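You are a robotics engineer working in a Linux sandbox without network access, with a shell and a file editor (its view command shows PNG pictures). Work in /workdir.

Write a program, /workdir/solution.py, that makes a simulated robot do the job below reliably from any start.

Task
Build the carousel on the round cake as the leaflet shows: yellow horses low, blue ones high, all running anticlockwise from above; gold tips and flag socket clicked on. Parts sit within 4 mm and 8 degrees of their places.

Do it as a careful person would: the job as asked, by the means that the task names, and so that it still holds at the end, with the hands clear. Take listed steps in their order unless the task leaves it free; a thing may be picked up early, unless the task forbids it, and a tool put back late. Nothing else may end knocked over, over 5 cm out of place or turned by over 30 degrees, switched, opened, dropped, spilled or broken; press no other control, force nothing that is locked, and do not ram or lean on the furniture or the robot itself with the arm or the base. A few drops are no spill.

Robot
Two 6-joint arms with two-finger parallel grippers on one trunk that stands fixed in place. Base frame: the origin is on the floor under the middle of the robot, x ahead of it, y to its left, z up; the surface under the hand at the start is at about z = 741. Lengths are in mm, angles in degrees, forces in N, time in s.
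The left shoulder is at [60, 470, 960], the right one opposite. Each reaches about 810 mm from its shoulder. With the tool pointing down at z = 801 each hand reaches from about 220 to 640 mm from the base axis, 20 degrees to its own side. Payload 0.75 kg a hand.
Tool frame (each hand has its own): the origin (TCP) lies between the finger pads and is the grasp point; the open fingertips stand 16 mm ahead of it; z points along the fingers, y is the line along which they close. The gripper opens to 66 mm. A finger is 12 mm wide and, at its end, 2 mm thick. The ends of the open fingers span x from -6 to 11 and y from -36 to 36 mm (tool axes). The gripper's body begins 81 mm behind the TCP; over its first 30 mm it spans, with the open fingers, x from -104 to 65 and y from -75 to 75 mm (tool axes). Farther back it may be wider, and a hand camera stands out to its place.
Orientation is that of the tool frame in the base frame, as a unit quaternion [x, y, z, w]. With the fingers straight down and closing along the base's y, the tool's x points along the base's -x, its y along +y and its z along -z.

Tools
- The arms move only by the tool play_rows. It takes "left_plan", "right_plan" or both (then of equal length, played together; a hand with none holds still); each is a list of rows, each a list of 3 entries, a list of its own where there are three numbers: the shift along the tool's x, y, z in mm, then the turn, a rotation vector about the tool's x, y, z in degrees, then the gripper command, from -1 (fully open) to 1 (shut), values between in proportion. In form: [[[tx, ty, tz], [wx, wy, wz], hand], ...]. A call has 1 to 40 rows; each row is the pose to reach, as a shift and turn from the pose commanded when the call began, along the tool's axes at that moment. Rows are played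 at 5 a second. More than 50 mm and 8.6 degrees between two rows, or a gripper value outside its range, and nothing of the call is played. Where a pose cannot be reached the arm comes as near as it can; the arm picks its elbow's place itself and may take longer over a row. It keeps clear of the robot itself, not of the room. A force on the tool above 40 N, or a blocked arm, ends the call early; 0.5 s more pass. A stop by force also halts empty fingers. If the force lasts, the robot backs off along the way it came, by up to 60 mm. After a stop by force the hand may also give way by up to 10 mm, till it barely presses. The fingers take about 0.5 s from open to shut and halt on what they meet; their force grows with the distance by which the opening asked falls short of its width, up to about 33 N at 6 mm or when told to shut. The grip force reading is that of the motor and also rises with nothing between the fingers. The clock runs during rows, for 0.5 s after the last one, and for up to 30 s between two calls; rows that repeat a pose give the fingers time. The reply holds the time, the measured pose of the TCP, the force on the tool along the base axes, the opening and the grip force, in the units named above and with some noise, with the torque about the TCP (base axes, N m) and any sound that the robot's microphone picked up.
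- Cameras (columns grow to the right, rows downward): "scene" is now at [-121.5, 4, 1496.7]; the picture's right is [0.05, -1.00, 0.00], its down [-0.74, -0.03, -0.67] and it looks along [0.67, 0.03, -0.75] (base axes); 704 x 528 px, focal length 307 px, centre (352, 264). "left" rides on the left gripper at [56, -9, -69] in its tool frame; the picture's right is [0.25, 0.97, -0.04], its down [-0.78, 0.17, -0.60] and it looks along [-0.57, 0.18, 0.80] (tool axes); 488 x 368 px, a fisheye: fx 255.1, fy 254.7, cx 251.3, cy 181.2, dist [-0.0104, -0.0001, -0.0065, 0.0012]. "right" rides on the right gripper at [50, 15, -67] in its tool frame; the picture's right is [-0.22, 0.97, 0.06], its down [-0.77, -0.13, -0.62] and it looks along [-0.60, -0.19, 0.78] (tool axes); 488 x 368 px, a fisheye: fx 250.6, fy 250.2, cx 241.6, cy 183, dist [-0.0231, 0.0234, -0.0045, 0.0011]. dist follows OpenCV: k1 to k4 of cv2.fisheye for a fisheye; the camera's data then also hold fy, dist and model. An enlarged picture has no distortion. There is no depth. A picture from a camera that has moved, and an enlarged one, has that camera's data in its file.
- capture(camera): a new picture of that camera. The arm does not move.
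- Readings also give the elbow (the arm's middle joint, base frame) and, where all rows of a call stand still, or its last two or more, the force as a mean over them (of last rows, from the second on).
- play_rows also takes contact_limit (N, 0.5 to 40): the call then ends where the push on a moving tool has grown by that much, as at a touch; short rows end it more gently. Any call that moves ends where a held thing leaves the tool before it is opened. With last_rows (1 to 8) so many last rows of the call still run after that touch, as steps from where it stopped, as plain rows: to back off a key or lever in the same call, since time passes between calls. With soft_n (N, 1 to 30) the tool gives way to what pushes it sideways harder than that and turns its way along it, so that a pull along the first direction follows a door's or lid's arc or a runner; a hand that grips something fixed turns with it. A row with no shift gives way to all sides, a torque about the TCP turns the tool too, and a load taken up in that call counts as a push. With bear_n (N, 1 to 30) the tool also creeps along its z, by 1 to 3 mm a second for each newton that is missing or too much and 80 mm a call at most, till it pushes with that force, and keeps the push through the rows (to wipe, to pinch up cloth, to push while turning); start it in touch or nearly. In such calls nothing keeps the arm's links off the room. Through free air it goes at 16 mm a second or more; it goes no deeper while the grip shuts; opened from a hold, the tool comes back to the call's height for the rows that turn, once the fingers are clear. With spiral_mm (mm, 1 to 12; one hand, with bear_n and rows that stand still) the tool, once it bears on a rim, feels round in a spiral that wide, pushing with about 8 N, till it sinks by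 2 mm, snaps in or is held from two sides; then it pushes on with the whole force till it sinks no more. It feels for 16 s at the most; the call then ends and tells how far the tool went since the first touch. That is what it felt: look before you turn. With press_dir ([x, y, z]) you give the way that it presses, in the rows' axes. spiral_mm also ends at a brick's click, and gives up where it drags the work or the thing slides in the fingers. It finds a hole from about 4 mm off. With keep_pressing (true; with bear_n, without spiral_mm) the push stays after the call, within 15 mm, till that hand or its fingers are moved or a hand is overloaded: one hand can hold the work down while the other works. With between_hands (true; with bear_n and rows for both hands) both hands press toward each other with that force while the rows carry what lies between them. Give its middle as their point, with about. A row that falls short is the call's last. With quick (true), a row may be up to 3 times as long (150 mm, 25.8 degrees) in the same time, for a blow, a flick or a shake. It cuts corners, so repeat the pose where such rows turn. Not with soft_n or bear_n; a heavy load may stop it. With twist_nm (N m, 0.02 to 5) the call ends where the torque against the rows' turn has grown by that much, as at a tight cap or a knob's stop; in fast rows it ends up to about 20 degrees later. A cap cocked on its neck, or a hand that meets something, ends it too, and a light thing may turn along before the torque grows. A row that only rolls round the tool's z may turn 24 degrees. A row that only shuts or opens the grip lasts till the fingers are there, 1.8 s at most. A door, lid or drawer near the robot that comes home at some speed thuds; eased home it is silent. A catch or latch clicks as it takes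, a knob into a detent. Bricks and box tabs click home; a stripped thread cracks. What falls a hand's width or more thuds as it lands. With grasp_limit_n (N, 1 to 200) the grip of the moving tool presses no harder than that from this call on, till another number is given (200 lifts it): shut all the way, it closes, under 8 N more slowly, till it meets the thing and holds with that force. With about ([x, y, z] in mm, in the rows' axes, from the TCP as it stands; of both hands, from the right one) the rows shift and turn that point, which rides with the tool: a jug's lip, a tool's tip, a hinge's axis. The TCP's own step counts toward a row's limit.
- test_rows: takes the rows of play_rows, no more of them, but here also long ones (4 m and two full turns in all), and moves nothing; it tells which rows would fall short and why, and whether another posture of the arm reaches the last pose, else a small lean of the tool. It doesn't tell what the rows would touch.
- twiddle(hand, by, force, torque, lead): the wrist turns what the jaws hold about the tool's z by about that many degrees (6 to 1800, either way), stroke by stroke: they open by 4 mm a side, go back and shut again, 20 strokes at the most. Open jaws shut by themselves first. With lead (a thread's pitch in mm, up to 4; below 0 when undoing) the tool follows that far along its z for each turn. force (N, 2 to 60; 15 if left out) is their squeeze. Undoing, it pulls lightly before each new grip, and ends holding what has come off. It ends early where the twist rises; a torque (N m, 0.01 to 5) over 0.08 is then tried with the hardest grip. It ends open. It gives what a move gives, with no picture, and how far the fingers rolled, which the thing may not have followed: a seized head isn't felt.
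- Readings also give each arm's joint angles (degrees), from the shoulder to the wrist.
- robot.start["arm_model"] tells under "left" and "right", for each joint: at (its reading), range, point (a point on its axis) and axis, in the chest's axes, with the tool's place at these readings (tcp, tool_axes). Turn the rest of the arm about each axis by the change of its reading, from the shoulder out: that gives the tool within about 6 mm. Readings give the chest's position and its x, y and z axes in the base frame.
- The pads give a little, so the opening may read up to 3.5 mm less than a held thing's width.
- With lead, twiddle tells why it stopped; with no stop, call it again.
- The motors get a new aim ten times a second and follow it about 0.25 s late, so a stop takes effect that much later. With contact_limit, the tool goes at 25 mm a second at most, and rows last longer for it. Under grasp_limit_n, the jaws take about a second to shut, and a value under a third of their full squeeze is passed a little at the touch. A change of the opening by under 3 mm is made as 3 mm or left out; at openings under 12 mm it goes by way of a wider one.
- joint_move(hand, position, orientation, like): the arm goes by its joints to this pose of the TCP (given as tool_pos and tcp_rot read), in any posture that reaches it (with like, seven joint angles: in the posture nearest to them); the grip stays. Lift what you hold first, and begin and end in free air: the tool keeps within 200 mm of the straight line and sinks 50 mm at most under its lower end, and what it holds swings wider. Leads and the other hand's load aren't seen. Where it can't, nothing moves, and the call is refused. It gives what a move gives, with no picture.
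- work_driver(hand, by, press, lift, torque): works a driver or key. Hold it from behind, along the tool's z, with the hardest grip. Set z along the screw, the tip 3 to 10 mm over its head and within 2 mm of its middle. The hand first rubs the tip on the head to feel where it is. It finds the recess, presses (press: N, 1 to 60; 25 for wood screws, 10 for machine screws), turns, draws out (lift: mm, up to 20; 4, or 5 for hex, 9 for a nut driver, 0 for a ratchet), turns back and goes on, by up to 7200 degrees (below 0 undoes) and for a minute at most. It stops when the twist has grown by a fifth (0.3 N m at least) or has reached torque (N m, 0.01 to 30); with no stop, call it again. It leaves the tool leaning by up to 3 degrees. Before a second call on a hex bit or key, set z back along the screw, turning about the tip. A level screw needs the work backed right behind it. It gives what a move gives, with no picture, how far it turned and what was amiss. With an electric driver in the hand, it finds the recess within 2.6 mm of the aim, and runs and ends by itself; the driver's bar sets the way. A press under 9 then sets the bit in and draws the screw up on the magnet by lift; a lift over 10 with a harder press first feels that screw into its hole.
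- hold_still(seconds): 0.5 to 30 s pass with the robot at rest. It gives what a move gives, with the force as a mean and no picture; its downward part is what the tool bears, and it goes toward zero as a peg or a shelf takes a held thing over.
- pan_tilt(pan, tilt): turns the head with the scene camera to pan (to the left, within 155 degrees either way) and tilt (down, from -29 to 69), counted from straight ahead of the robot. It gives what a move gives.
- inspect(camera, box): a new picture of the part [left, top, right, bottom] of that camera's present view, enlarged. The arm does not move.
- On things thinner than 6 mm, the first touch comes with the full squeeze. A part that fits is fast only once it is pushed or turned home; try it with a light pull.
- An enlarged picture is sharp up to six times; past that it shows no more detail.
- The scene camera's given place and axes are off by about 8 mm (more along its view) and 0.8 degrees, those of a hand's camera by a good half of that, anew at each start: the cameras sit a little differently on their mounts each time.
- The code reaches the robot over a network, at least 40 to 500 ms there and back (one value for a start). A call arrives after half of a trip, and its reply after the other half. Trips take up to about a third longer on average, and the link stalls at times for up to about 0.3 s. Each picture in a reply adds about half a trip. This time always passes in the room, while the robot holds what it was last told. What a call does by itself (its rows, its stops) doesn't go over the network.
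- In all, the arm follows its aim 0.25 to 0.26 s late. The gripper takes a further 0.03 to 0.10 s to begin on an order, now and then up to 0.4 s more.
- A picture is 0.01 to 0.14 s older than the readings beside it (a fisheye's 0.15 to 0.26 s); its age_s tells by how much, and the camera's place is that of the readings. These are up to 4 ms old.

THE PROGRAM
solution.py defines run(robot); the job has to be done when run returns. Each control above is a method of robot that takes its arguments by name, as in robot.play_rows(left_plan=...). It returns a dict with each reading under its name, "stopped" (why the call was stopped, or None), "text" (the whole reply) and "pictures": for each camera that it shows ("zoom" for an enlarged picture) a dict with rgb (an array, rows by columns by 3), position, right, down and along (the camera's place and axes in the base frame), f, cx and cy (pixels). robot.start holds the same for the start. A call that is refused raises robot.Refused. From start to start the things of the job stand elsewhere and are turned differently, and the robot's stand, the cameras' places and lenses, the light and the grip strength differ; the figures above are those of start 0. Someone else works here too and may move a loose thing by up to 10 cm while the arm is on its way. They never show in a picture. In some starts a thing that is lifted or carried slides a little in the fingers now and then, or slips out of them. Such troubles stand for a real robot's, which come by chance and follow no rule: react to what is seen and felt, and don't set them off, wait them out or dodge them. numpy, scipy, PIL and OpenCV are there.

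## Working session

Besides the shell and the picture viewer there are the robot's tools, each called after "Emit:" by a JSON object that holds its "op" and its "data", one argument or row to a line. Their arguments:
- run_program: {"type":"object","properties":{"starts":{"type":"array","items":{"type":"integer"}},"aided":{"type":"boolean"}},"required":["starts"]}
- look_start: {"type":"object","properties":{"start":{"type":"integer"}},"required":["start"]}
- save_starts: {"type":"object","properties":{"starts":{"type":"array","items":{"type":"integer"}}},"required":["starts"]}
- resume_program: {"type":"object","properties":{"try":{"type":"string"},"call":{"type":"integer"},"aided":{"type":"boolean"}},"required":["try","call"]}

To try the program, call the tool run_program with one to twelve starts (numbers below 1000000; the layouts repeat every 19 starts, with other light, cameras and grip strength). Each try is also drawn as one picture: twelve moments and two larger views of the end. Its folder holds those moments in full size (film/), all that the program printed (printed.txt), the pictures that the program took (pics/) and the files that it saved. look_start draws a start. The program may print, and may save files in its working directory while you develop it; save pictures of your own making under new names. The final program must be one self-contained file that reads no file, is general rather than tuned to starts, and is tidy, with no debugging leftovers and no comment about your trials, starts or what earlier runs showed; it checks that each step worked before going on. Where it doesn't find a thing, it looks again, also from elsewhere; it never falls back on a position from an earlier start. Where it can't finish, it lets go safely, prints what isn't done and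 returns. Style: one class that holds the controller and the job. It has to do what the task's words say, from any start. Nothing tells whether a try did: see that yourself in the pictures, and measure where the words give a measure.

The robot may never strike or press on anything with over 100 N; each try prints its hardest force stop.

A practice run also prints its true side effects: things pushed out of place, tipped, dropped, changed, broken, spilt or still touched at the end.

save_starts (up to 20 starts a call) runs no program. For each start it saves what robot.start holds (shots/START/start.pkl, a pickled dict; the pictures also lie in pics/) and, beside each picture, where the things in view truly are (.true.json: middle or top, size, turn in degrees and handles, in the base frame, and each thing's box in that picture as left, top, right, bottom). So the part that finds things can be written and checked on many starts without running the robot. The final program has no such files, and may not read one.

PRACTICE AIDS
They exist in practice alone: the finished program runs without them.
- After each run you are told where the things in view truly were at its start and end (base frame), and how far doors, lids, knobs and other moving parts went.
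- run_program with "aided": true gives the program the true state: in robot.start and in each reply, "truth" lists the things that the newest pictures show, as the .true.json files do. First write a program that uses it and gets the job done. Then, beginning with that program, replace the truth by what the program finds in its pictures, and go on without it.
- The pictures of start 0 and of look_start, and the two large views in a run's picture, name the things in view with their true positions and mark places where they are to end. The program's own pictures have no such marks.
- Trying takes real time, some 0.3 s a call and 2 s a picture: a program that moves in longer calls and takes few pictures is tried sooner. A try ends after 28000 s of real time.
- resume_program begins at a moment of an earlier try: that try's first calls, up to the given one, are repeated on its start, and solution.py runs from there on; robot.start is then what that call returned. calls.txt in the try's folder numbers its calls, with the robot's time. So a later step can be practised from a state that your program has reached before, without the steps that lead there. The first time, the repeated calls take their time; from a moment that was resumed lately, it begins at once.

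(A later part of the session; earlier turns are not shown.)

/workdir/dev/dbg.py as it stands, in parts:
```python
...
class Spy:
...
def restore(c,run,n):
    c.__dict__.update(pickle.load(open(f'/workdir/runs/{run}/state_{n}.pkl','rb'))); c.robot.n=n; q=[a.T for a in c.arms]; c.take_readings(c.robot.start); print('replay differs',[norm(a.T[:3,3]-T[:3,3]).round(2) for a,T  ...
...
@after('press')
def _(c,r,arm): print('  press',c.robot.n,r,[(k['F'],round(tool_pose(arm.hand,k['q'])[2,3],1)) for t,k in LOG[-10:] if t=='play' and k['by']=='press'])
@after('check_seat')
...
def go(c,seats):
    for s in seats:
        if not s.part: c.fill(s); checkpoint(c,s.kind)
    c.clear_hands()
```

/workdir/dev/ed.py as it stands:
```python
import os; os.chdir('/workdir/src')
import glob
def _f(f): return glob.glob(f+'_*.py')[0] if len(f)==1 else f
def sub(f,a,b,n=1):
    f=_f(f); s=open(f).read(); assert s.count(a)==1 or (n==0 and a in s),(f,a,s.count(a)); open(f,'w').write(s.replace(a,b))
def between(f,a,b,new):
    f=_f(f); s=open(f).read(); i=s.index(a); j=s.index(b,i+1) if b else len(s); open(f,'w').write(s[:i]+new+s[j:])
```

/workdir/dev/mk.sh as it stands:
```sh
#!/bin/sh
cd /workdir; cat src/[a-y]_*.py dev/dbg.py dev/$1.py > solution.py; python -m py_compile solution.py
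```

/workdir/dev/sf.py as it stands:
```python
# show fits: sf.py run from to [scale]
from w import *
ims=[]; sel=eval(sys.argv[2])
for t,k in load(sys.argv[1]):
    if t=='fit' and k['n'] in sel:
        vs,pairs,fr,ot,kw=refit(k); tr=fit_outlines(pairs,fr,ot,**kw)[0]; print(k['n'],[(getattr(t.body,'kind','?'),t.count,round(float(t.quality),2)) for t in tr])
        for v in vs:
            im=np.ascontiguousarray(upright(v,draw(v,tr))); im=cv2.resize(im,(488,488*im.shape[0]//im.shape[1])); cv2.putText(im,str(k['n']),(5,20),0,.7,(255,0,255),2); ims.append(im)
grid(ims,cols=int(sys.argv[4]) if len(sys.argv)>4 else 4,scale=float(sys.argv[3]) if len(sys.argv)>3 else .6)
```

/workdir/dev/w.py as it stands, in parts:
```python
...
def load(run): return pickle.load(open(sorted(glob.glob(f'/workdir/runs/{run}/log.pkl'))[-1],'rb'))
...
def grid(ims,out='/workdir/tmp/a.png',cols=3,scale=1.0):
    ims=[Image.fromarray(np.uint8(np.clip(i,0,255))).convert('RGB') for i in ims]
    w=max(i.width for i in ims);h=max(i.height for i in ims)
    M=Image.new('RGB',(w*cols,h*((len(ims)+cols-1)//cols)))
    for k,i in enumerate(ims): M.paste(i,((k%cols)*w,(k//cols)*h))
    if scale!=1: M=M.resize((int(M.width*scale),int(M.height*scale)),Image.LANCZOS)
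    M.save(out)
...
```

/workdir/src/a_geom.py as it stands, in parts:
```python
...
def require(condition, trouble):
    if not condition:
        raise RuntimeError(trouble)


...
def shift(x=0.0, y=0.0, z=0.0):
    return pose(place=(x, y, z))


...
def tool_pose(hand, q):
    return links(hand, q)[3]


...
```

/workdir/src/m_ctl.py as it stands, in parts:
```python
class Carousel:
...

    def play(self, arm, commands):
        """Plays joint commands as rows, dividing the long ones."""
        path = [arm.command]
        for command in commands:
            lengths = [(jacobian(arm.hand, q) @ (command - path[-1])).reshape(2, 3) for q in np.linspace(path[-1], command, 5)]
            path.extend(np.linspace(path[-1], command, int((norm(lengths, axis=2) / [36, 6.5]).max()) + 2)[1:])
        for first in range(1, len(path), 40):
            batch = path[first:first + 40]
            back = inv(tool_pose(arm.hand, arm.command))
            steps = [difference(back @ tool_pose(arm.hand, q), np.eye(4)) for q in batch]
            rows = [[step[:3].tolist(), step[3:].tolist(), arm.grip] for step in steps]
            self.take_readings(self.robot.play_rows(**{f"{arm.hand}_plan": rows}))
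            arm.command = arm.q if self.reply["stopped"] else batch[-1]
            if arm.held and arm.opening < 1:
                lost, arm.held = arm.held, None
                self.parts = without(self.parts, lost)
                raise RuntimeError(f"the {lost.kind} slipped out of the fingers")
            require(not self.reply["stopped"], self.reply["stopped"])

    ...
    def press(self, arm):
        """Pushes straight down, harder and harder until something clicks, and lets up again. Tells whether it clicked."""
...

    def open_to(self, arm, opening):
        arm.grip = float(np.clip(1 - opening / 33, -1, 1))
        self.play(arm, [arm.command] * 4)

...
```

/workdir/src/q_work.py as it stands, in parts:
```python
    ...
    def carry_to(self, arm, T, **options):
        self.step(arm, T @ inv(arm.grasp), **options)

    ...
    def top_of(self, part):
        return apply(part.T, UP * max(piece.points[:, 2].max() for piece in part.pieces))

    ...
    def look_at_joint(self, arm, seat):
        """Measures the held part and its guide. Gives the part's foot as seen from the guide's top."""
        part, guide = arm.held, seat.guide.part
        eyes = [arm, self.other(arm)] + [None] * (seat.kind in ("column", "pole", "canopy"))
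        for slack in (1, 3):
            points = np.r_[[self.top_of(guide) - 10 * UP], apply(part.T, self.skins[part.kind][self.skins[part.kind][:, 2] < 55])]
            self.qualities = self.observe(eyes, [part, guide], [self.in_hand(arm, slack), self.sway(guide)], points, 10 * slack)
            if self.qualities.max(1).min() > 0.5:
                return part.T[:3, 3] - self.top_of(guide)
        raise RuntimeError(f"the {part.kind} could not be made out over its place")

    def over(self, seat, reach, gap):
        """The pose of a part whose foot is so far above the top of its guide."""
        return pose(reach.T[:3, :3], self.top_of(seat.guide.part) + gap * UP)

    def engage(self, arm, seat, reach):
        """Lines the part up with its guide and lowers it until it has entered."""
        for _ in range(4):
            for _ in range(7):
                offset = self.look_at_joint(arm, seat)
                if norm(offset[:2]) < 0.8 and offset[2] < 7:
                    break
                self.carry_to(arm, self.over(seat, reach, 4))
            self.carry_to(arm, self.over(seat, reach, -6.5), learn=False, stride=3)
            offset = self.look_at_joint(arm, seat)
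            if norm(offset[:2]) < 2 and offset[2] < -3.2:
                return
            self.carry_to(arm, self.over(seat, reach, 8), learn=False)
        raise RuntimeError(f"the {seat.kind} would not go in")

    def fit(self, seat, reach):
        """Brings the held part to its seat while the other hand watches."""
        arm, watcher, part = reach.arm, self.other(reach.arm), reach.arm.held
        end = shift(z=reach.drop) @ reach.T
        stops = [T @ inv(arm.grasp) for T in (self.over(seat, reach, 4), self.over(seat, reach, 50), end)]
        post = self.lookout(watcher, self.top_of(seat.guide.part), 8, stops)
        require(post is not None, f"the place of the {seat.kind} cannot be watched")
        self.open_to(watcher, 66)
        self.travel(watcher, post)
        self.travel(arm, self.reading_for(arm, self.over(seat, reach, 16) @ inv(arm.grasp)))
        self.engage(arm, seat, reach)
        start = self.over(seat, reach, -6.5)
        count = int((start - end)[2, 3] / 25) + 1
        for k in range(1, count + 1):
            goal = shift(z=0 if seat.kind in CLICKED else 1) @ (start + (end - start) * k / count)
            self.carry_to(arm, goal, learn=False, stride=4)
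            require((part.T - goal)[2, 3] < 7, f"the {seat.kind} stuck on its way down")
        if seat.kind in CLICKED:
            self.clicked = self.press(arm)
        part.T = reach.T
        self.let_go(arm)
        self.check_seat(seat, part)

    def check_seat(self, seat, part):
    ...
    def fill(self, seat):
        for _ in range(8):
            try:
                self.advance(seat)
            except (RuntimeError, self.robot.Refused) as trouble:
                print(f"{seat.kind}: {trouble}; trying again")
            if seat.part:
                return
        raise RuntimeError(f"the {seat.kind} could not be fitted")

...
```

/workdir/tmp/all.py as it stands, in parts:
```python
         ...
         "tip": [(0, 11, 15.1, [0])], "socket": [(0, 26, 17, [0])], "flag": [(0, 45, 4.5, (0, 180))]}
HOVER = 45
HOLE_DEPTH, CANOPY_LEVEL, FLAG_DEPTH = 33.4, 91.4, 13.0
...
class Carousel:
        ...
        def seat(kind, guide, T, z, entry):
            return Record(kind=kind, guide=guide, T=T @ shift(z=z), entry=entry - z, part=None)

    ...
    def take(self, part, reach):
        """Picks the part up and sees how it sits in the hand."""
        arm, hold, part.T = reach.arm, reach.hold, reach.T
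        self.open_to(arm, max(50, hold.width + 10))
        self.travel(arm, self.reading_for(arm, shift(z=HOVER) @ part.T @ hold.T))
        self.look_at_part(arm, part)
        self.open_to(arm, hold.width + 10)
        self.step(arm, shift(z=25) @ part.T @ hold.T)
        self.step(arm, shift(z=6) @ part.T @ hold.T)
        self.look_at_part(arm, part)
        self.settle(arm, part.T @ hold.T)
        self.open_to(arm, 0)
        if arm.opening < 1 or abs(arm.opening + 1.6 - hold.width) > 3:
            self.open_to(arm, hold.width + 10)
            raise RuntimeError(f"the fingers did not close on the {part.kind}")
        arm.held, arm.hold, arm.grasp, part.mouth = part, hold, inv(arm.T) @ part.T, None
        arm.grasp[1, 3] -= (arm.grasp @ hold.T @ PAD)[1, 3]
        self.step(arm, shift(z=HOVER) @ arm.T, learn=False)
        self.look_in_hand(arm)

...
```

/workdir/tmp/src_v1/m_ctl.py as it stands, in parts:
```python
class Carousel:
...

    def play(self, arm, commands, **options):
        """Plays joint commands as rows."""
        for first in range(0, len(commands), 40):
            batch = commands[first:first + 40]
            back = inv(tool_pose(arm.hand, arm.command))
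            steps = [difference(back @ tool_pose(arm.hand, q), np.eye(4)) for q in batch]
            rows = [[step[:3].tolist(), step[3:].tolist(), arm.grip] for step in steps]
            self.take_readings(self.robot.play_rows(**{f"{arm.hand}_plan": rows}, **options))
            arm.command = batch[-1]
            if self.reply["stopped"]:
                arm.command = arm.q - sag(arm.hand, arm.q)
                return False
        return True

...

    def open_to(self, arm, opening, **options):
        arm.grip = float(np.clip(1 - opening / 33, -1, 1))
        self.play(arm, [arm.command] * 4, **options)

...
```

Emit:
{"op": "resume_program", "data": {
  "try": "020_start27",
  "call": 266,
  "aided": true
}}

```text
start 27: the program ran to its end; ended at 435 s after 44 calls; force stops 0; side effects: carousel canopy broken; picture: runs/023_start27/film.png
truly, at the start (base frame, mm): round mint cake middle [510.0, -9.0, 769.0], turned 178.0 degrees; striped column middle [361.0, -254.0, 825.0], turned 87.0 degrees; carousel pole middle [671.0, 396.0, 807.0], turned -99.0 degrees; short spacer middle [569.0, 346.0, 762.0], turned 170.0 degrees; sugar horse middle [466.0, 395.0, 777.0], turned -94.0 degrees; carousel pole middle [663.0, 337.0, 807.0], turned -72.0 degrees; tall spacer middle [580.0, 402.0, 771.0], turned 155.0 degrees; sugar horse middle [509.0, 391.0, 777.0], turned 79.0 degrees; carousel pole middle [654.0, 282.0, 807.0], turned -65.0 degrees; short spacer middle [594.0, 288.0, 762.0], turned -141.0 degrees; sugar horse middle [491.0, 269.0, 777.0], turned 119.0 degrees; carousel pole middle [639.0, 228.0, 807.0], turned -90.0 degrees; tall spacer middle [566.0, 263.0, 771.0], turned -178.0 degrees; sugar horse middle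 [437.0, 288.0, 777.0], turned -84.0 degrees; carousel canopy middle [471.0, -336.0, 776.0], turned -79.0 degrees; sugar flag middle [345.0, -417.0, 762.0], turned -83.0 degrees
truly, at the end (base frame, mm): round mint cake middle [511.0, -9.0, 769.0], turned 178.0 degrees; striped column middle [510.0, -9.0, 857.0], turned 155.0 degrees; carousel pole middle [553.0, -54.0, 839.0], turned -105.0 degrees; short spacer middle [569.0, 346.0, 762.0], turned 170.0 degrees; sugar horse middle [466.0, 395.0, 777.0], turned -94.0 degrees; carousel pole middle [557.0, 32.0, 839.0], turned -70.0 degrees; tall spacer middle [580.0, 402.0, 771.0], turned 155.0 degrees; sugar horse middle [509.0, 391.0, 777.0], turned 79.0 degrees; carousel pole middle [465.0, -50.0, 839.0], turned -75.0 degrees; short spacer middle [594.0, 288.0, 762.0], turned -141.0 degrees; sugar horse middle [491.0, 269.0, 777.0], turned 119.0 degrees; carousel pole middle [470.0, 35.0, 839.0], turned -178.0 degrees; tall spacer middle [566.0, 263.0, 771.0], turned -178.0 degrees; sugar horse middle [437.0, 288.0, 777.0], turned -84.0 degrees; carousel canopy middle [471.0, -336.0, 776.0], turned -79.0 degrees; sugar flag middle [345.0, -417.0, 762.0], turned -83.0 degrees
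replay differs [np.float64(1.18), np.float64(1.41)]
== 274 canopy right cost 1.5 tilt 38 at [ 481. -331.  755.] cpu 1.1
canopy: the fingers did not close on the canopy; trying again
 survey 292 {'canopy': 1} cpu 0.7
canopy: no canopy was found; trying again
 survey 295 {'canopy': 1} cpu 0.7
canopy: no canopy was found; trying again
 survey 298 {'canopy': 1} cpu 0.7
canopy: no canopy was found; trying again
 survey 301 {'canopy': 1} cpu 0.7
canopy: no canopy was found; trying again
 survey 304 {'canopy': 1} cpu 0.7
canopy: no canopy was found; trying again
 survey 307 {'canopy': 1} cpu 0.7
canopy: no canopy was found; trying again
 survey 310 {'canopy': 1} cpu 0.7
canopy: no canopy was found; trying again
Traceback (most recent call last):
  File "solution.py", line 1550, in run
    experiment(c)
    ~~~~~~~~~~^^^
  File "solution.py", line 1613, in experiment
    go(c,c.seats[13:])
    ~~^^^^^^^^^^^^^^^^
  File "solution.py", line 1607, in go
    if not s.part: c.fill(s); checkpoint(c,s.kind)
                   ~~~~~~^^^
  File "solution.py", line 1515, in fill
    raise RuntimeError(f"the {seat.kind} could not be fitted")
RuntimeError: the canopy could not be fitted
```

```bash
cd /workdir/dev; python -c "
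from w import *
L=load('023_start27')
for t,k in L:
    if t=='play': print(k['n'],k['by'],k['w'],k['F'],[l for l in k['text'].splitlines() if 'right_gripper_force' in l or not l.startswith(('left','right','chest','head','t:'))])
"; python sf.py 023_start27 "[278,282]" 0.9 2; cp ../tmp/a.png ../tmp/b.png; ls ../runs/023_start27/pics/*.png | tail -3; python -c "
from w import *
f=sorted(glob.glob('../runs/023_start27/pics/*.png'))[-1]
a=np.array(Image.open('../tmp/b.png')); b=np.array(Image.open(f).convert('RGB')); b=cv2.resize(b,(a.shape[0]*4//3,a.shape[0]))
grid([np.hstack([a,b])],cols=1)"
```

```text
267 step 15.5 [0.7, -0.8, -5.2] ['right_gripper_force: 0.1']
268 glide 15.5 [4.0, 0.0, 4.0] ['right_gripper_force: 0.0']
270 glide 65.8 [4.0, 2.5, 4.3] ['right_gripper_force: 0.0']
275 open_to 49.8 [1.5, 0.4, 3.9] ['right_gripper_force: 0.1']
276 glide 49.8 [-1.0, -1.3, 3.3] ['right_gripper_force: 0.2']
278 open_to 36.8 [-1.3, -0.8, 1.9] ['right_gripper_force: 0.0']
279 step 36.8 [-3.5, 1.5, 2.5] ['right_gripper_force: 0.1']
280 step 36.8 [0.0, 0.6, 4.1] ['right_gripper_force: 0.1']
282 step 36.8 [-6.7, -1.1, 4.4] ['right_gripper_force: 0.1']
283 step 36.8 [6.2, -0.8, -4.4] ['right_gripper_force: 0.1']
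284 step 36.8 [-2.1, 1.0, -4.1] ['right_gripper_force: 0.0']
285 open_to 21.0 [-1.5, -0.6, 0.9] ['right_gripper_force: 33.3']
286 open_to 36.8 [-2.0, 0.5, -4.1] ['right_gripper_force: 0.0']
287 step 36.8 [2.6, 0.0, -5.3] ['right_gripper_force: 0.1']
288 glide 36.8 [0.2, 1.6, -4.7] ['right_gripper_force: 0.0']
../runs/023_start27/pics/353_zoom.png
../runs/023_start27/pics/354_zoom.png
../runs/023_start27/pics/355_zoom.pngTraceback (most recent call last):
  File "/workdir/dev/sf.py", line 9, in <module>
    grid(ims,cols=int(sys.argv[4]) if len(sys.argv)>4 else 4,scale=float(sys.argv[3]) if len(sys.argv)>3 else .6)
    ~~~~^^^^^^^^^^^^^^^^^^^^^^^^^^^^^^^^^^^^^^^^^^^^^^^^^^^^^^^^^^^^^^^^^^^^^^^^^^^^^^^^^^^^^^^^^^^^^^^^^^^^^^^^^
  File "/workdir/dev/w.py", line 15, in grid
    w=max(i.width for i in ims);h=max(i.height for i in ims)
ValueError: max() iterable argument is empty
cp: cannot stat '../tmp/a.png': No such file or directory
```

View /workdir/tmp/a.png

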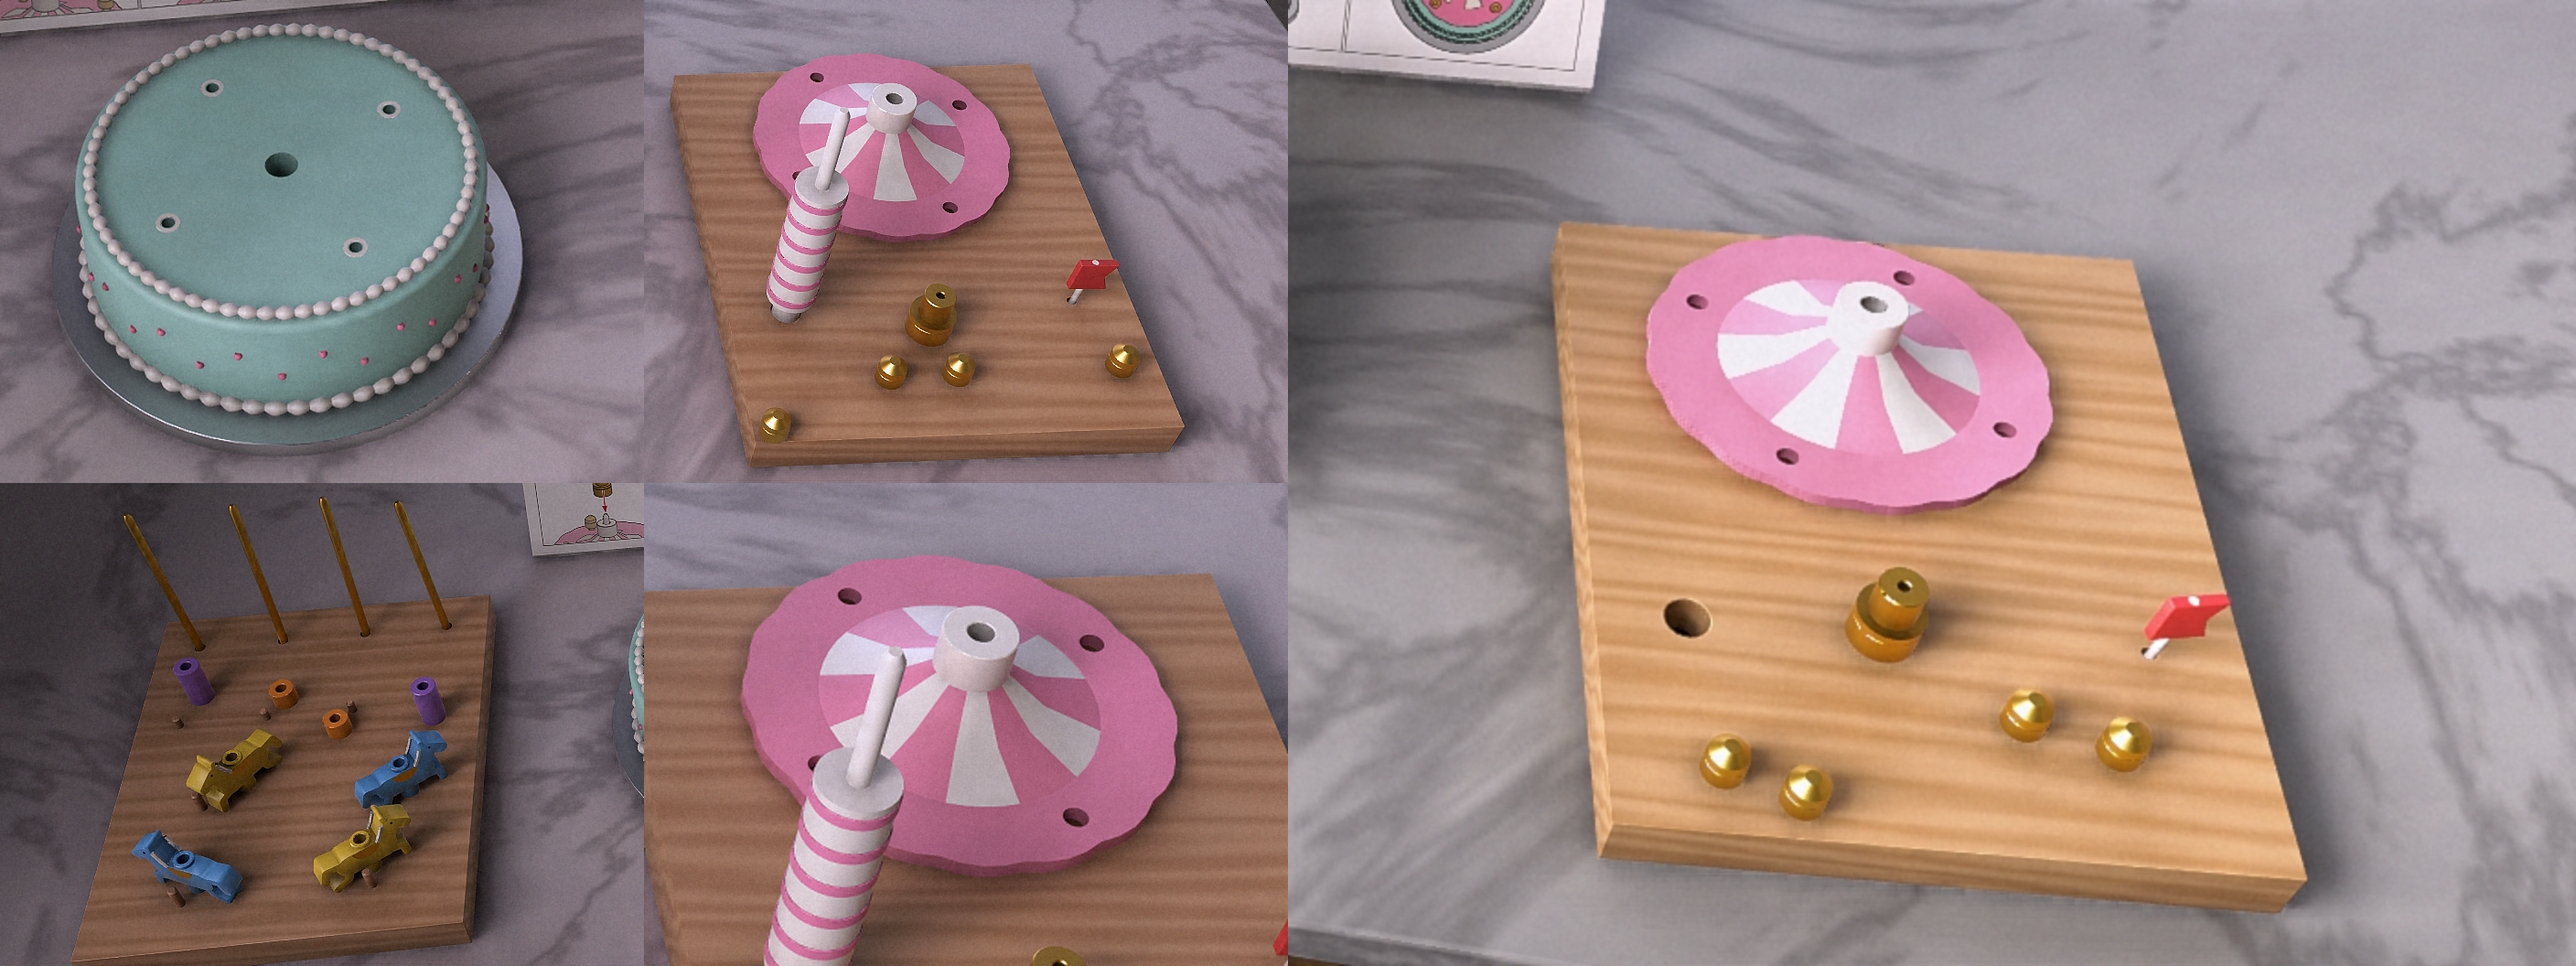

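```bash
cd /workdir/dev; rm -f ../tmp/b.png; python - <<'E'
from ed import *
sub('m','def play(self, arm, commands):','def play(self, arm, commands, **options):')
sub('m','''_plan": rows}))''','''_plan": rows}, **options))''')
sub('m','def open_to(self, arm, opening):','def open_to(self, arm, opening, **options):')
sub('m','[arm.command] * 4)','[arm.command] * 4, **options)')
sub('q','self.open_to(arm, 0)','self.open_to(arm, 0, grasp_limit_n=SQUEEZE.get(part.kind, 22))')
sub('f','HOVER = 45','CLICKED = ("tip", "socket")\nSQUEEZE = {"canopy": 4.5, "tip": 40, "socket": 40}\nHOVER = 45')
E
sh mk.sh x9
```

```text
(no output)
```

Emit:
{"op": "resume_program", "data": {
  "try": "020_start27",
  "call": 266,
  "aided": true
}}

```text
start 27: the program ran to its end; ended at 817 s after 298 calls; force stops 0; side effects: carousel tip is still touched; picture: runs/024_start27/film.png
truly, at the start (base frame, mm): round mint cake middle [510.0, -9.0, 769.0], turned 178.0 degrees; striped column middle [361.0, -254.0, 825.0], turned 87.0 degrees; carousel pole middle [671.0, 396.0, 807.0], turned -99.0 degrees; short spacer middle [569.0, 346.0, 762.0], turned 170.0 degrees; sugar horse middle [466.0, 395.0, 777.0], turned -94.0 degrees; carousel pole middle [663.0, 337.0, 807.0], turned -72.0 degrees; tall spacer middle [580.0, 402.0, 771.0], turned 155.0 degrees; sugar horse middle [509.0, 391.0, 777.0], turned 79.0 degrees; carousel pole middle [654.0, 282.0, 807.0], turned -65.0 degrees; short spacer middle [594.0, 288.0, 762.0], turned -141.0 degrees; sugar horse middle [491.0, 269.0, 777.0], turned 119.0 degrees; carousel pole middle [639.0, 228.0, 807.0], turned -90.0 degrees; tall spacer middle [566.0, 263.0, 771.0], turned -178.0 degrees; sugar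 horse middle [437.0, 288.0, 777.0], turned -84.0 degrees; carousel canopy middle [471.0, -336.0, 776.0], turned -79.0 degrees; sugar flag middle [345.0, -417.0, 762.0], turned -83.0 degrees
truly, at the end (base frame, mm): round mint cake middle [511.0, -9.0, 769.0], turned 178.0 degrees; striped column middle [511.0, -9.0, 857.0], turned 156.0 degrees; carousel pole middle [565.0, -42.0, 861.0], turned -109.0 degrees; short spacer middle [569.0, 346.0, 762.0], turned 170.0 degrees; sugar horse middle [466.0, 395.0, 777.0], turned -94.0 degrees; carousel pole middle [556.0, 31.0, 839.0], turned -83.0 degrees; tall spacer middle [580.0, 402.0, 771.0], turned 155.0 degrees; sugar horse middle [509.0, 391.0, 777.0], turned 79.0 degrees; carousel pole middle [465.0, -49.0, 839.0], turned -81.0 degrees; short spacer middle [594.0, 288.0, 762.0], turned -141.0 degrees; sugar horse middle [491.0, 269.0, 777.0], turned 119.0 degrees; carousel pole middle [470.0, 37.0, 839.0], turned -171.0 degrees; tall spacer middle [566.0, 263.0, 771.0], turned -178.0 degrees; sugar horse middle [437.0, 288.0, 777.0], turned -84.0 degrees; carousel canopy middle [510.0, -8.0, 912.0], turned -96.0 degrees; sugar flag middle [345.0, -417.0, 762.0], turned -83.0 degrees
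-2. ] [-0.4 -0.1] [0.9 0.8 0.6 0.4]
tip: the tip could not be made out over its place; trying again
  j 414 [-2.7  4.5 23.2] [-0.9 -1.2] [0.8 0.9 0.8 0.8]
  j 417 [-0.5  0.7  4.4] [-0.2 -0.3] [0.8 0.9 0.6 0.9]
  j 420 [-0.3 -0.4  4.8] [-0.2 -0.1] [0.7 0.9 0.8 0.8]
  j 423 [ 0.1 -0.4 -2.4] [-0.3 -0.8] [0.6 0.8 0.9 0.8]
  j 426 [0.9 3.4 8.1] [-0.1 -0.1] [0.8 0.9 0.7 0.8]
  j 429 [-0.6  1.7  7. ] [-0.1  0.4] [0.7 0.9 0.7 0.8]
  j 432 [-0.2  0.9  4.6] [-0.2 -0.4] [0.8 0.8 0.6 0.8]
  j 435 [-0.2  0.4  5.2] [ 0.2 -0.2] [0.7 0.9 0.6 0.8]
  j 438 [ 0.1 -0.5 -1.9] [-0.7 -0. ] [0.6 0.8 0.7 0.9]
  j 441 [ 0.3 -0.4  4.9] [-0.2  0.2] [0.7 0.8 0.6 0.7]
  j 444 [ 0.1 -0.5 -3.5] [-0.4 -0.4] [0.7 0.8 0.9 1. ]
tip: the tip stuck on its way down; trying again
  j 455 [-3.6  5.9 19.5] [-0.4 -0.8] [0.8 0.9 0.1 0.9]
  j 458 [0.8 2.3 5. ] [-0.6  0.3] [0.7 0.8 0.1 0.9]
  j 461 [1.1 3.6 1.8] [-0.5  1.1] [0.7 0.8 0.1 1. ]
  j 464 [1.  3.7 1.4] [ 0.4 -0.2] [0.7 0.8 0.1 1. ]
  j 467 [1.2 4.2 1.2] [0.4 0.3] [0.8 0.8 0.1 1. ]
  j 470 [1.1 4.1 1.4] [-0.3 -0.6] [0.7 0.8 0.1 1. ]
  j 473 [2.4 3.3 1.1] [ 0.2 -1.9] [0.9 0.8 0.1 1. ]
  j 477 [-0.2 -0.6 -3.1] [0.1 1.1] [0.8 0.8 0.1 1. ]
  j 480 [-0.7 -0.7  8. ] [ 0.2 -0.7] [0.9 0.9 0.  1. ]
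  j 483 [ 0.5 -1.9  4.3] [ 0.4 -0.1] [0.9 0.9 0.1 1. ]
  j 486 [ 0.8 -1.7  2.9] [ 0.1 -0.3] [0.8 0.9 0.1 1. ]
  j 489 [ 0.3 -1.3  4.5] [ 0.2 -0.3] [0.9 0.9 0.2 1. ]
  j 492 [ 0.8 -0.8  4.1] [ 0.1 -0. ] [0.9 0.9 0.4 1. ]
  j 495 [-0.6 -0.2  3.5] [-0.3 -0.3] [0.8 0.9 0.2 1. ]
  j 498 [ 0.1 -0.4 -5.4] [0.2 0.3] [0.8 0.8 0.2 1. ]
tip: the tip stuck on its way down; trying again
  j 511 [-5.2  0.4 16.9] [-1.  -0.6] [0.9 0.9 0.2 0.7]
  j 514 [-0.5 -0.2  4.8] [ 0.1 -1.4] [0.7 0.8 0.1 0.6]
tip: the tip could not be made out over its place; trying again
tip: the tip could not be made out over its place; trying again
tip: the tip could not be made out over its place; trying again
tip: the tip could not be made out over its place; trying again
tip: the tip could not be made out over its place; trying again
Traceback (most recent call last):
  File "solution.py", line 1552, in run
    experiment(c)
    ~~~~~~~~~~^^^
  File "solution.py", line 1615, in experiment
    go(c,c.seats[13:])
    ~~^^^^^^^^^^^^^^^^
  File "solution.py", line 1609, in go
    if not s.part: c.fill(s); checkpoint(c,s.kind)
                   ~~~~~~^^^
  File "solution.py", line 1517, in fill
    raise RuntimeError(f"the {seat.kind} could not be fitted")
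RuntimeError: the tip could not be fitted
```

```bash
cd /workdir/dev; head -45 ../runs/024_start27/printed.txt;  python sf.py 024_start27 "[423,444,455,498]" 0.65 4
```

```text
replay differs [np.float64(1.18), np.float64(1.41)]
== 274 canopy right cost 1.5 tilt 38 at [ 481. -331.  755.] cpu 1.1
 took 286 25.5 [0.  0.1 0.9 0.  0.1 0.6]
  j 292 [ 3.  -2.1 11.3] [ 0.3 -0.1] [0.8 0.9 0.9 0.  0.9 1. ]
  j 296 [1.3 0.1 3.4] [ 0.1 -0. ] [0.8 0.9 0.9 0.  0.9 1. ]
  j 300 [ 0.8 -0.2 -1.2] [ 0.3 -0.1] [0.8 0.7 0.9 0.  1.  1. ]
  j 304 [ 0.9 -0.8  0.1] [0.1 0.1] [0.8 0.8 0.9 0.  1.  1. ]
  j 308 [0.9 0.1 4. ] [ 0. -0.] [0.8 0.9 0.9 0.  0.9 1. ]
  j 312 [-0.3  0.3  2.7] [0.1 0.1] [0.8 0.9 0.9 0.  0.9 1. ]
  j 316 [ 0.4 -0.3 -3.9] [-0.1 -0.1] [0.7 0.9 0.9 0.  1.  1. ]
canopy: the canopy stuck on its way down; trying again
  j 329 [-2.4 -2.6 17.7] [0.4 0.6] [0.8 0.9 0.9 0.  0.9 1. ]
  j 333 [-1.  -0.4  5.8] [ 0.1 -0.2] [0.7 0.9 0.9 0.  0.9 1. ]
  j 337 [ 0.6 -0.5  5.2] [-0.2 -0.1] [0.7 0.8 0.9 0.  0.9 1. ]
  j 341 [ 0.  -0.2 -4.4] [-0.2 -0.2] [0.7 0.9 0.9 0.  1.  1. ]
  end 347 [-0.1  0.1 -0.2  0.6  0.3  0. ] [0.9 0.7] ([511.0, -9.0, 912.0], 0, -93.0, [892.0, 933.0])
CHECKPOINT canopy 347 490.2
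== 354 tip right cost 2.2 tilt 38 at [ 295. -275.  755.] cpu 2.1
 took 365 14.0 [-2.3 -0.2 -0.2  0.7 -0.9 -0.3]
  j 370 [ 3.7 -0.6 21.1] [1.  0.4] [0.8 0.9 0.6 0.8]
  j 373 [1.5 0.9 4.9] [-0.3 -0.5] [0.8 0.9 0.7 0.9]
  j 376 [ 0.5 -0.1  4.2] [0.2 0.1] [0.7 0.9 0.7 0.9]
  j 379 [ 0.1 -0.5 -0.1] [-0.3  0. ] [0.6 0.8 0.8 0.9]
  j 382 [ 0.3 -0.4 10.4] [-0.  0.] [0.7 0.8 0.5 0.7]
  j 385 [ 0.2 -0.4  3.9] [-0.  0.] [0.8 0.8 0.7 0.8]
  j 388 [ 0.1 -0.5 -3.1] [-0.  -0.3] [0.7 0.7 0.5 1. ]
  j 391 [ 0.2 -0.3  8.4] [0.3 0.4] [0.7 0.8 0.5 0.8]
  j 394 [ 0.2 -0.2  3.8] [-0.5 -1. ] [0.7 0.8 0.6 0.8]
  j 399 [ 0.5  0.  -2. ] [-0.4 -0.1] [0.9 0.8 0.6 0.4]
tip: the tip could not be made out over its place; trying again
  j 414 [-2.7  4.5 23.2] [-0.9 -1.2] [0.8 0.9 0.8 0.8]
  j 417 [-0.5  0.7  4.4] [-0.2 -0.3] [0.8 0.9 0.6 0.9]
  j 420 [-0.3 -0.4  4.8] [-0.2 -0.1] [0.7 0.9 0.8 0.8]
  j 423 [ 0.1 -0.4 -2.4] [-0.3 -0.8] [0.6 0.8 0.9 0.8]
  j 426 [0.9 3.4 8.1] [-0.1 -0.1] [0.8 0.9 0.7 0.8]
  j 429 [-0.6  1.7  7. ] [-0.1  0.4] [0.7 0.9 0.7 0.8]
  j 432 [-0.2  0.9  4.6] [-0.2 -0.4] [0.8 0.8 0.6 0.8]
  j 435 [-0.2  0.4  5.2] [ 0.2 -0.2] [0.7 0.9 0.6 0.8]
  j 438 [ 0.1 -0.5 -1.9] [-0.7 -0. ] [0.6 0.8 0.7 0.9]
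  j 441 [ 0.3 -0.4  4.9] [-0.2  0.2] [0.7 0.8 0.6 0.7]
  j 444 [ 0.1 -0.5 -3.5] [-0.4 -0.4] [0.7 0.8 0.9 1. ]
tip: the tip stuck on its way down; trying again
  j 455 [-3.6  5.9 19.5] [-0.4 -0.8] [0.8 0.9 0.1 0.9]
  j 458 [0.8 2.3 5. ] [-0.6  0.3] [0.7 0.8 0.1 0.9]
  j 461 [1.1 3.6 1.8] [-0.5  1.1] [0.7 0.8 0.1 1. ]
423 [('tip', 54, 0.58), ('tip', 67, 0.78), ('pole', 27, 0.86), ('pole', 38, 0.81)]
444 [('tip', 54, 0.65), ('tip', 66, 0.76), ('pole', 24, 0.92), ('pole', 34, 1.0)]
455 [('tip', 53, 0.85), ('tip', 65, 0.88), ('pole', 62, 0.07), ('pole', 76, 0.85)]
498 [('tip', 59, 0.82), ('tip', 67, 0.8), ('pole', 26, 0.22), ('pole', 42, 1.0)]
```

View /workdir/tmp/a.png

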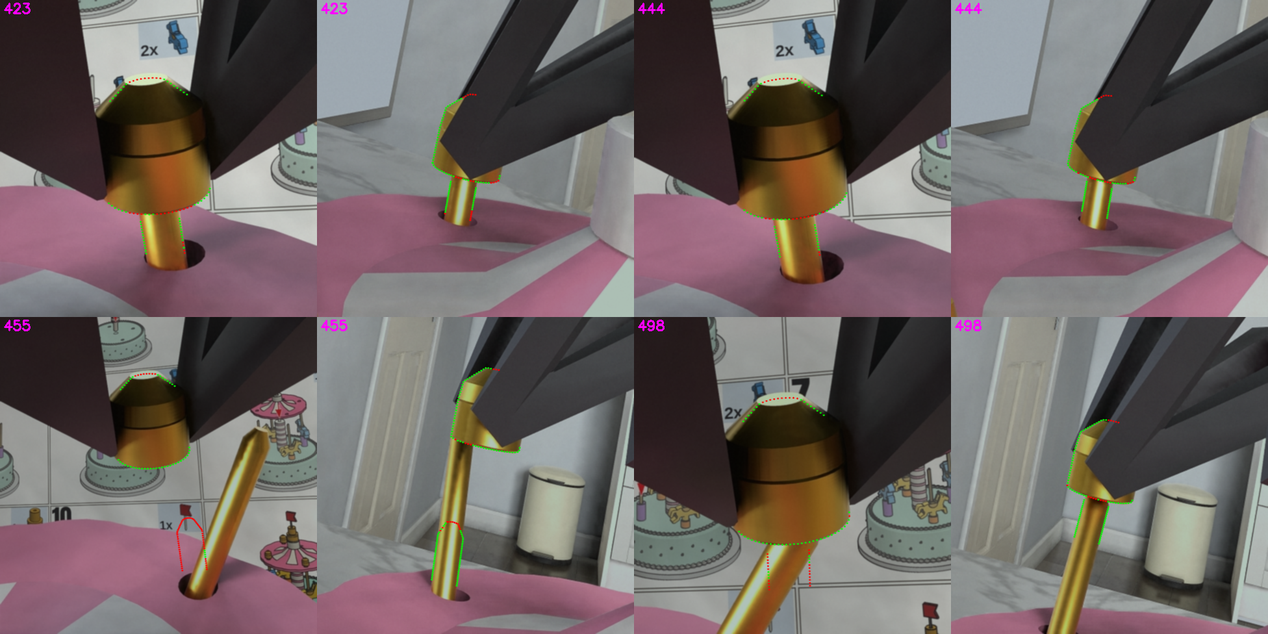

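```bash
cd /workdir/dev; python - <<'E'
from ed import *
sub('q','''            if norm(offset[:2]) < 2 and offset[2] < -3.2:
''','''            if norm(offset[:2]) < 2 and offset[2] < -3.2 or seat.kind in CLICKED and norm(offset[:2]) < 1.3:
''')
between('q','        start = self.over(','        part.T = reach.T','''        if seat.kind in CLICKED:
            self.clicked = self.press(arm)
            self.look_at_joint(arm, seat)
        else:
            self.lower(arm, self.over(seat, reach, -6.5), shift(z=1) @ end)
''')
sub('q','''    def fit(self''','''    def lower(self, arm, start, end):
        for goal in np.linspace(start, end, int((start - end)[2, 3] / 25) + 2)[1:]:
            self.carry_to(arm, goal, learn=False, stride=4)
            require((arm.held.T - goal)[2, 3] < 7, f"the {arm.held.kind} stuck on its way down")

    def fit(self''')
sub('q',"if self.qualities.max(1).min() > 0.5:","if self.qualities[0].max() > 0.5 and (self.qualities[1].max() > 0.5 or part.T[2, 3] < self.top_of(guide)[2]):")
E
cat > x9.py <<'E'
def experiment(c):
    restore(c,'024_start27',347); Spy.log=1
    go(c,c.seats[13:])
E
sed -i 's/for _ in range(8):/for _ in range(3):/' ../src/q_work.py; sh mk.sh x9
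```

```text
(no output)
```

Emit:
{"op": "resume_program", "data": {
  "try": "024_start27",
  "call": 347,
  "aided": true
}}

```text
start 27: the program ran to its end; ended at 769 s after 211 calls; force stops 0; side effects: carousel canopy broken; carousel tip is still touched; carousel canopy is still touched; picture: runs/025_start27/film.png
truly, at the start (base frame, mm): round mint cake middle [510.0, -9.0, 769.0], turned 178.0 degrees; striped column middle [361.0, -254.0, 825.0], turned 87.0 degrees; carousel pole middle [671.0, 396.0, 807.0], turned -99.0 degrees; short spacer middle [569.0, 346.0, 762.0], turned 170.0 degrees; sugar horse middle [466.0, 395.0, 777.0], turned -94.0 degrees; carousel pole middle [663.0, 337.0, 807.0], turned -72.0 degrees; tall spacer middle [580.0, 402.0, 771.0], turned 155.0 degrees; sugar horse middle [509.0, 391.0, 777.0], turned 79.0 degrees; carousel pole middle [654.0, 282.0, 807.0], turned -65.0 degrees; short spacer middle [594.0, 288.0, 762.0], turned -141.0 degrees; sugar horse middle [491.0, 269.0, 777.0], turned 119.0 degrees; carousel pole middle [639.0, 228.0, 807.0], turned -90.0 degrees; tall spacer middle [566.0, 263.0, 771.0], turned -178.0 degrees; sugar horse middle [437.0, 288.0, 777.0], turned -84.0 degrees; carousel canopy middle [471.0, -336.0, 776.0], turned -79.0 degrees; sugar flag middle [345.0, -417.0, 762.0], turned -83.0 degrees
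truly, at the end (base frame, mm): round mint cake middle [507.0, -10.0, 767.0], turned 177.0 degrees; striped column middle [508.0, -11.0, 854.0], turned 144.0 degrees; carousel pole middle [548.0, -56.0, 836.0], turned -104.0 degrees; short spacer middle [569.0, 346.0, 762.0], turned 170.0 degrees; sugar horse middle [466.0, 395.0, 777.0], turned -94.0 degrees; carousel pole middle [551.0, 31.0, 836.0], turned -81.0 degrees; tall spacer middle [580.0, 402.0, 771.0], turned 155.0 degrees; sugar horse middle [509.0, 391.0, 777.0], turned 79.0 degrees; carousel pole middle [462.0, -52.0, 836.0], turned -81.0 degrees; sugar horse middle [491.0, 269.0, 777.0], turned 119.0 degrees; carousel pole middle [466.0, 34.0, 836.0], turned -171.0 degrees; tall spacer middle [566.0, 263.0, 771.0], turned -178.0 degrees; sugar horse middle [437.0, 288.0, 777.0], turned -84.0 degrees; carousel canopy middle [508.0, -13.0, 906.0], turned -91.0 degrees; sugar flag middle [345.0, -417.0, 762.0], turned -83.0 degrees; pole tip middle [547.0, 15.0, 899.0], turned 169.0 degrees
j 451 [-1.4  4.8  2.2] [ 0.2 -0.1] [1.  0.9 0.  0.8]
tip: the tip could not be made out over its place; trying again
  j 468 [-0.5 -8.3 21.8] [-0.5  0.7] [1.  0.9 0.8 1. ]
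  j 471 [ 0.4 -0.9  6.5] [ 0.6 -0.5] [1.  1.  0.  0.8]
  j 474 [ 1.2 -0.4  6.9] [-0.4  0.7] [1.  1.  0.  0.8]
  j 477 [-0.5 -0.9  4. ] [-0.3 -0. ] [0.9 1.  0.  0.8]
  j 480 [ 1.2 -0.5  4.7] [-0.   0.1] [0.9 1.  0.  0.8]
  j 483 [ 0.3 -0.7  4.5] [-0.   0.4] [0.9 1.  0.  0.8]
  j 486 [-0.   1.5 -2. ] [-1.6 -1.6] [0.  0.9 0.  0.9]
  j 489 [0.  2.1 5.8] [1.1 0.3] [0.8 0.9 0.  0.6]
  j 492 [-0.1  2.1  2.6] [0.6 1.2] [0.8 0.9 0.  0.9]
  j 495 [-0.1  1.6  2.4] [ 0.1 -0. ] [0.8 0.9 0.  1. ]
  j 498 [-0.1  1.9  2.4] [0.  0.2] [0.8 0.9 0.  1. ]
  j 501 [-0.1  1.6  2. ] [-0.2 -0.6] [0.9 0.9 0.  1. ]
  j 504 [-0.1  2.3  3.7] [ 0.6 -0.7] [1.  0.9 0.  0.9]
  j 507 [-0.1  3.9  3.4] [-0.3  0.9] [0.9 0.9 0.  1. ]
  j 511 [ 0.9  0.1 -7.3] [-1.2 -1.6] [0.  0.9 0.  0.5]
  press 519 False [([-9.4, -9.7, 2.7], np.float64(910.5)), ([-1.7, -2.0, 8.7], np.float64(907.2)), ([2.7, 4.1, 17.2], np.float64(907.1)), ([3.2, 2.8, 18.2], np.float64(907.5)), ([1.8, 1.5, 24.5], np.float64(905.7)), ([7.5, 7.8, 27.9], np.float64(904.1)), ([9.1, 9.6, 32.5], np.float64(901.9)), ([2.4, 2.8, -1.6], np.float64(900.4))]
tip: the tip could not be made out over its place; trying again
  j 533 [ 3.6 -5.1 20.5] [3.5 3. ] [0.8 1.  0.  0.9]
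  j 536 [ 0.7 -1.8  4.8] [-0.1  1.2] [0.8 1.  0.  1. ]
  j 539 [-0.3 -0.8  4.7] [-0.2  0.5] [1. 1. 0. 1.]
  j 542 [-0.1 -0.6  4.4] [0.4 0.2] [0.  0.9 0.  0.9]
  j 545 [ 0.2 -0.3 -0.6] [-1.2 -0.6] [0.  0.9 0.  0.9]
  press 554 False [([-0.3, 0.2, 5.6], np.float64(915.6)), ([1.3, 2.2, 11.6], np.float64(914.1)), ([1.1, 1.2, 16.0], np.float64(913.5)), ([-1.1, 1.4, 21.4], np.float64(912.9)), ([1.5, 2.6, 25.5], np.float64(911.3)), ([3.8, 3.7, 23.8], np.float64(895.6)), ([8.8, 9.1, 27.3], np.float64(895.0)), ([1.6, 2.7, 30.9], np.float64(894.5)), ([2.0, 1.7, 0.9], np.float64(897.7))]
tip: the tip could not be made out over its place; trying again
Traceback (most recent call last):
  File "solution.py", line 1554, in run
    experiment(c)
    ~~~~~~~~~~^^^
  File "solution.py", line 1615, in experiment
    go(c,c.seats[13:])
    ~~^^^^^^^^^^^^^^^^
  File "solution.py", line 1611, in go
    if not s.part: c.fill(s); checkpoint(c,s.kind)
                   ~~~~~~^^^
  File "solution.py", line 1519, in fill
    raise RuntimeError(f"the {seat.kind} could not be fitted")
RuntimeError: the tip could not be fitted
```

```bash
cd /workdir/dev; sed -i "s/\[(k\['F'\],round(tool_pose(arm.hand,k\['q'\])\[2,3\],1)) for t,k in LOG\[-10:\] if t=='play' and k\['by'\]=='press'\]/' '.join('%d,%d,%d@%.1f'%(*k['F'],tool_pose(arm.hand,k['q'])[2,3]%100) for t,k in LOG[-10:] if t=='play' and k['by']=='press')/" dbg.py; head -32 ../runs/025_start27/printed.txt | sed 's/np.float64//g'
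```

```text
replay differs [(0.1), (0.04)]
== 354 tip right cost 2.2 tilt 38 at [ 295. -275.  755.] cpu 2.0
 took 365 13.8 [-2.6 -0.2 -0.  -0.  -1.1  0.4]
  j 370 [ 3.9 -2.6 21.4] [0.5 1.2] [0.8 1.  0.6 0.9]
  j 373 [0.3 1.7 5.3] [-0.2 -0.1] [0.7 0.9 0.7 0.9]
  j 376 [-0.1  0.6  4.7] [ 0. -0.] [0.7 0.9 0.6 0.9]
  j 379 [ 0.  -0.4 -2.6] [-0.3 -0. ] [0.6 0.8 0.4 1. ]
  SOUND 382 heard: snap
  press 388 False [([1.7, 3.0, 4.3], (916.0)), ([3.8, 3.4, 9.8], (914.1)), ([3.6, 3.7, 14.0], (909.5)), ([1.9, 3.5, 19.1], (909.2)), ([3.2, 3.9, 24.1], (909.2)), ([4.2, 4.3, 27.7], (908.4)), ([-3.0, -3.7, 26.0], (906.1)), ([1.2, 3.2, 32.2], (901.9)), ([0.8, -0.6, 0.9], (903.6))]
  j 390 [ -5.4  -9.2 -15. ] [2.5 3.1] [0.7 0.  0.  0.5]
  end 394 [-1.7 -0.5  3.2 -1.4  0.4 -0. ] [0.8 0.6] ([299.0, -254.0, 763.0], 0, -129.0, [755.0, 771.0])
CHECKPOINT tip 394 566.1
== 402 tip right cost 1.9 tilt 44 at [ 308. -251.  755.] cpu 1.6
 took 413 14.0 [-1.4 -0.3  0.6 -0.3 -1.3  0.1]
  j 418 [-0.5  1.3 33.8] [ 0.1 -0.2] [1.  0.9 0.7 0.8]
  j 421 [-0.1  0.8  8. ] [-0.5 -0.2] [0.9 1.  0.  0.8]
  j 424 [0.3 1.8 8.9] [-0.8 -0.5] [0.8 1.  0.  0.9]
  j 427 [0.9 1.  8.6] [-0.5 -0.4] [0.8 1.  0.  0.9]
  j 430 [-1.2 -0.7  2.5] [1.7 0.6] [1.  0.9 0.  0.9]
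  j 433 [ 1.8 -0.5  4.4] [-1.2  0.2] [0.8 1.  0.  0.9]
  j 436 [-0.2  0.1  5.4] [-0.1  0.1] [0.8 1.  0.  0.9]
  j 439 [-0.6  1.7 -0.5] [-0.8 -0.2] [0.  0.9 0.  0.9]
  j 442 [-0.7  2.6  5.5] [ 0.1 -1.3] [0.9 0.9 0.  0.8]
  j 445 [-1.   3.5  5.2] [ 0.3 -0.8] [0.9 0.9 0.  0.7]
  j 448 [-0.6  2.3  3.5] [-0.4  0.5] [0.  0.9 0.  0.7]
  j 451 [-1.4  4.8  2.2] [ 0.2 -0.1] [1.  0.9 0.  0.8]
tip: the tip could not be made out over its place; trying again
  j 468 [-0.5 -8.3 21.8] [-0.5  0.7] [1.  0.9 0.8 1. ]
  j 471 [ 0.4 -0.9  6.5] [ 0.6 -0.5] [1.  1.  0.  0.8]
  j 474 [ 1.2 -0.4  6.9] [-0.4  0.7] [1.  1.  0.  0.8]
  j 477 [-0.5 -0.9  4. ] [-0.3 -0. ] [0.9 1.  0.  0.8]
  j 480 [ 1.2 -0.5  4.7] [-0.   0.1] [0.9 1.  0.  0.8]
```

```bash
cd /workdir/dev; python sf.py 025_start27 "[390,394,418,421]" 0.65 4; python -c "
from w import *
import os
L=load('025_start27')
for t,k in L:
    if t=='play' and 380<=k['n']<=388: print(k['n'],tool_pose('right',k['q'])[:3,3],k['q']-k['cmd'][-1],k['w'],k['M'])
" 2>&1 | cut -c1-200; python sf.py 025_start27 "[390,394,418,421]" 0.65 4 >/dev/null
```

```text
390 [('tip', 26, 0.7), ('tip', 11, 0.0), ('pole', 0, 0.0), ('pole', 58, 0.51)]
394 [('tip', 106, 0.85), ('tip', 119, 0.59)]
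418 [('tip', 58, 1.0), ('tip', 63, 0.88), ('pole', 48, 0.7), ('pole', 67, 0.82)]
421 [('tip', 57, 0.89), ('tip', 67, 0.99), ('pole', 0, 0.0), ('pole', 71, 0.85)]
380 [552.39 -67.74 916.03] [ 0.    0.26  0.47 -0.32 -0.61  0.12] 13.8 [0.08, -0.13, 0.05]
381 [550.58 -70.37 914.12] [ 0.02 -0.54 -0.1  -0.49 -0.24  0.21] 13.8 [-0.05, -0.05, -0.03]
382 [549.33 -70.79 909.45] [ 0.02 -1.06 -0.58 -0.49 -0.75  0.11] 13.8 [0.03, -0.06, -0.07]
383 [548.86 -71.24 909.25] [ 0.1  -1.76 -1.   -1.02 -1.11  0.12] 13.8 [0.2, -0.18, 0.05]
384 [547.77 -71.51 909.2 ] [ 0.13 -2.55 -1.39 -1.05 -1.44  0.11] 14.0 [0.2, -0.17, 0.01]
385 [546.71 -71.72 908.4 ] [ 0.29 -3.08 -1.67 -1.61 -1.63  0.14] 14.0 [0.15, -0.13, 0.09]
386 [545.6  -72.27 906.07] [ 0.39 -3.44 -2.08 -1.93 -1.67  0.22] 14.0 [0.33, -0.26, 0.2]
387 [543.61 -75.11 901.87] [ 0.3  -3.9  -2.18 -1.72 -1.49  0.21] 13.8 [0.09, -0.35, 0.04]
388 [545.2  -74.17 903.62] [-0.01  1.35  0.57 -0.05 -0.17  0.12] 13.8 [0.05, 0.04, 0.09]
```

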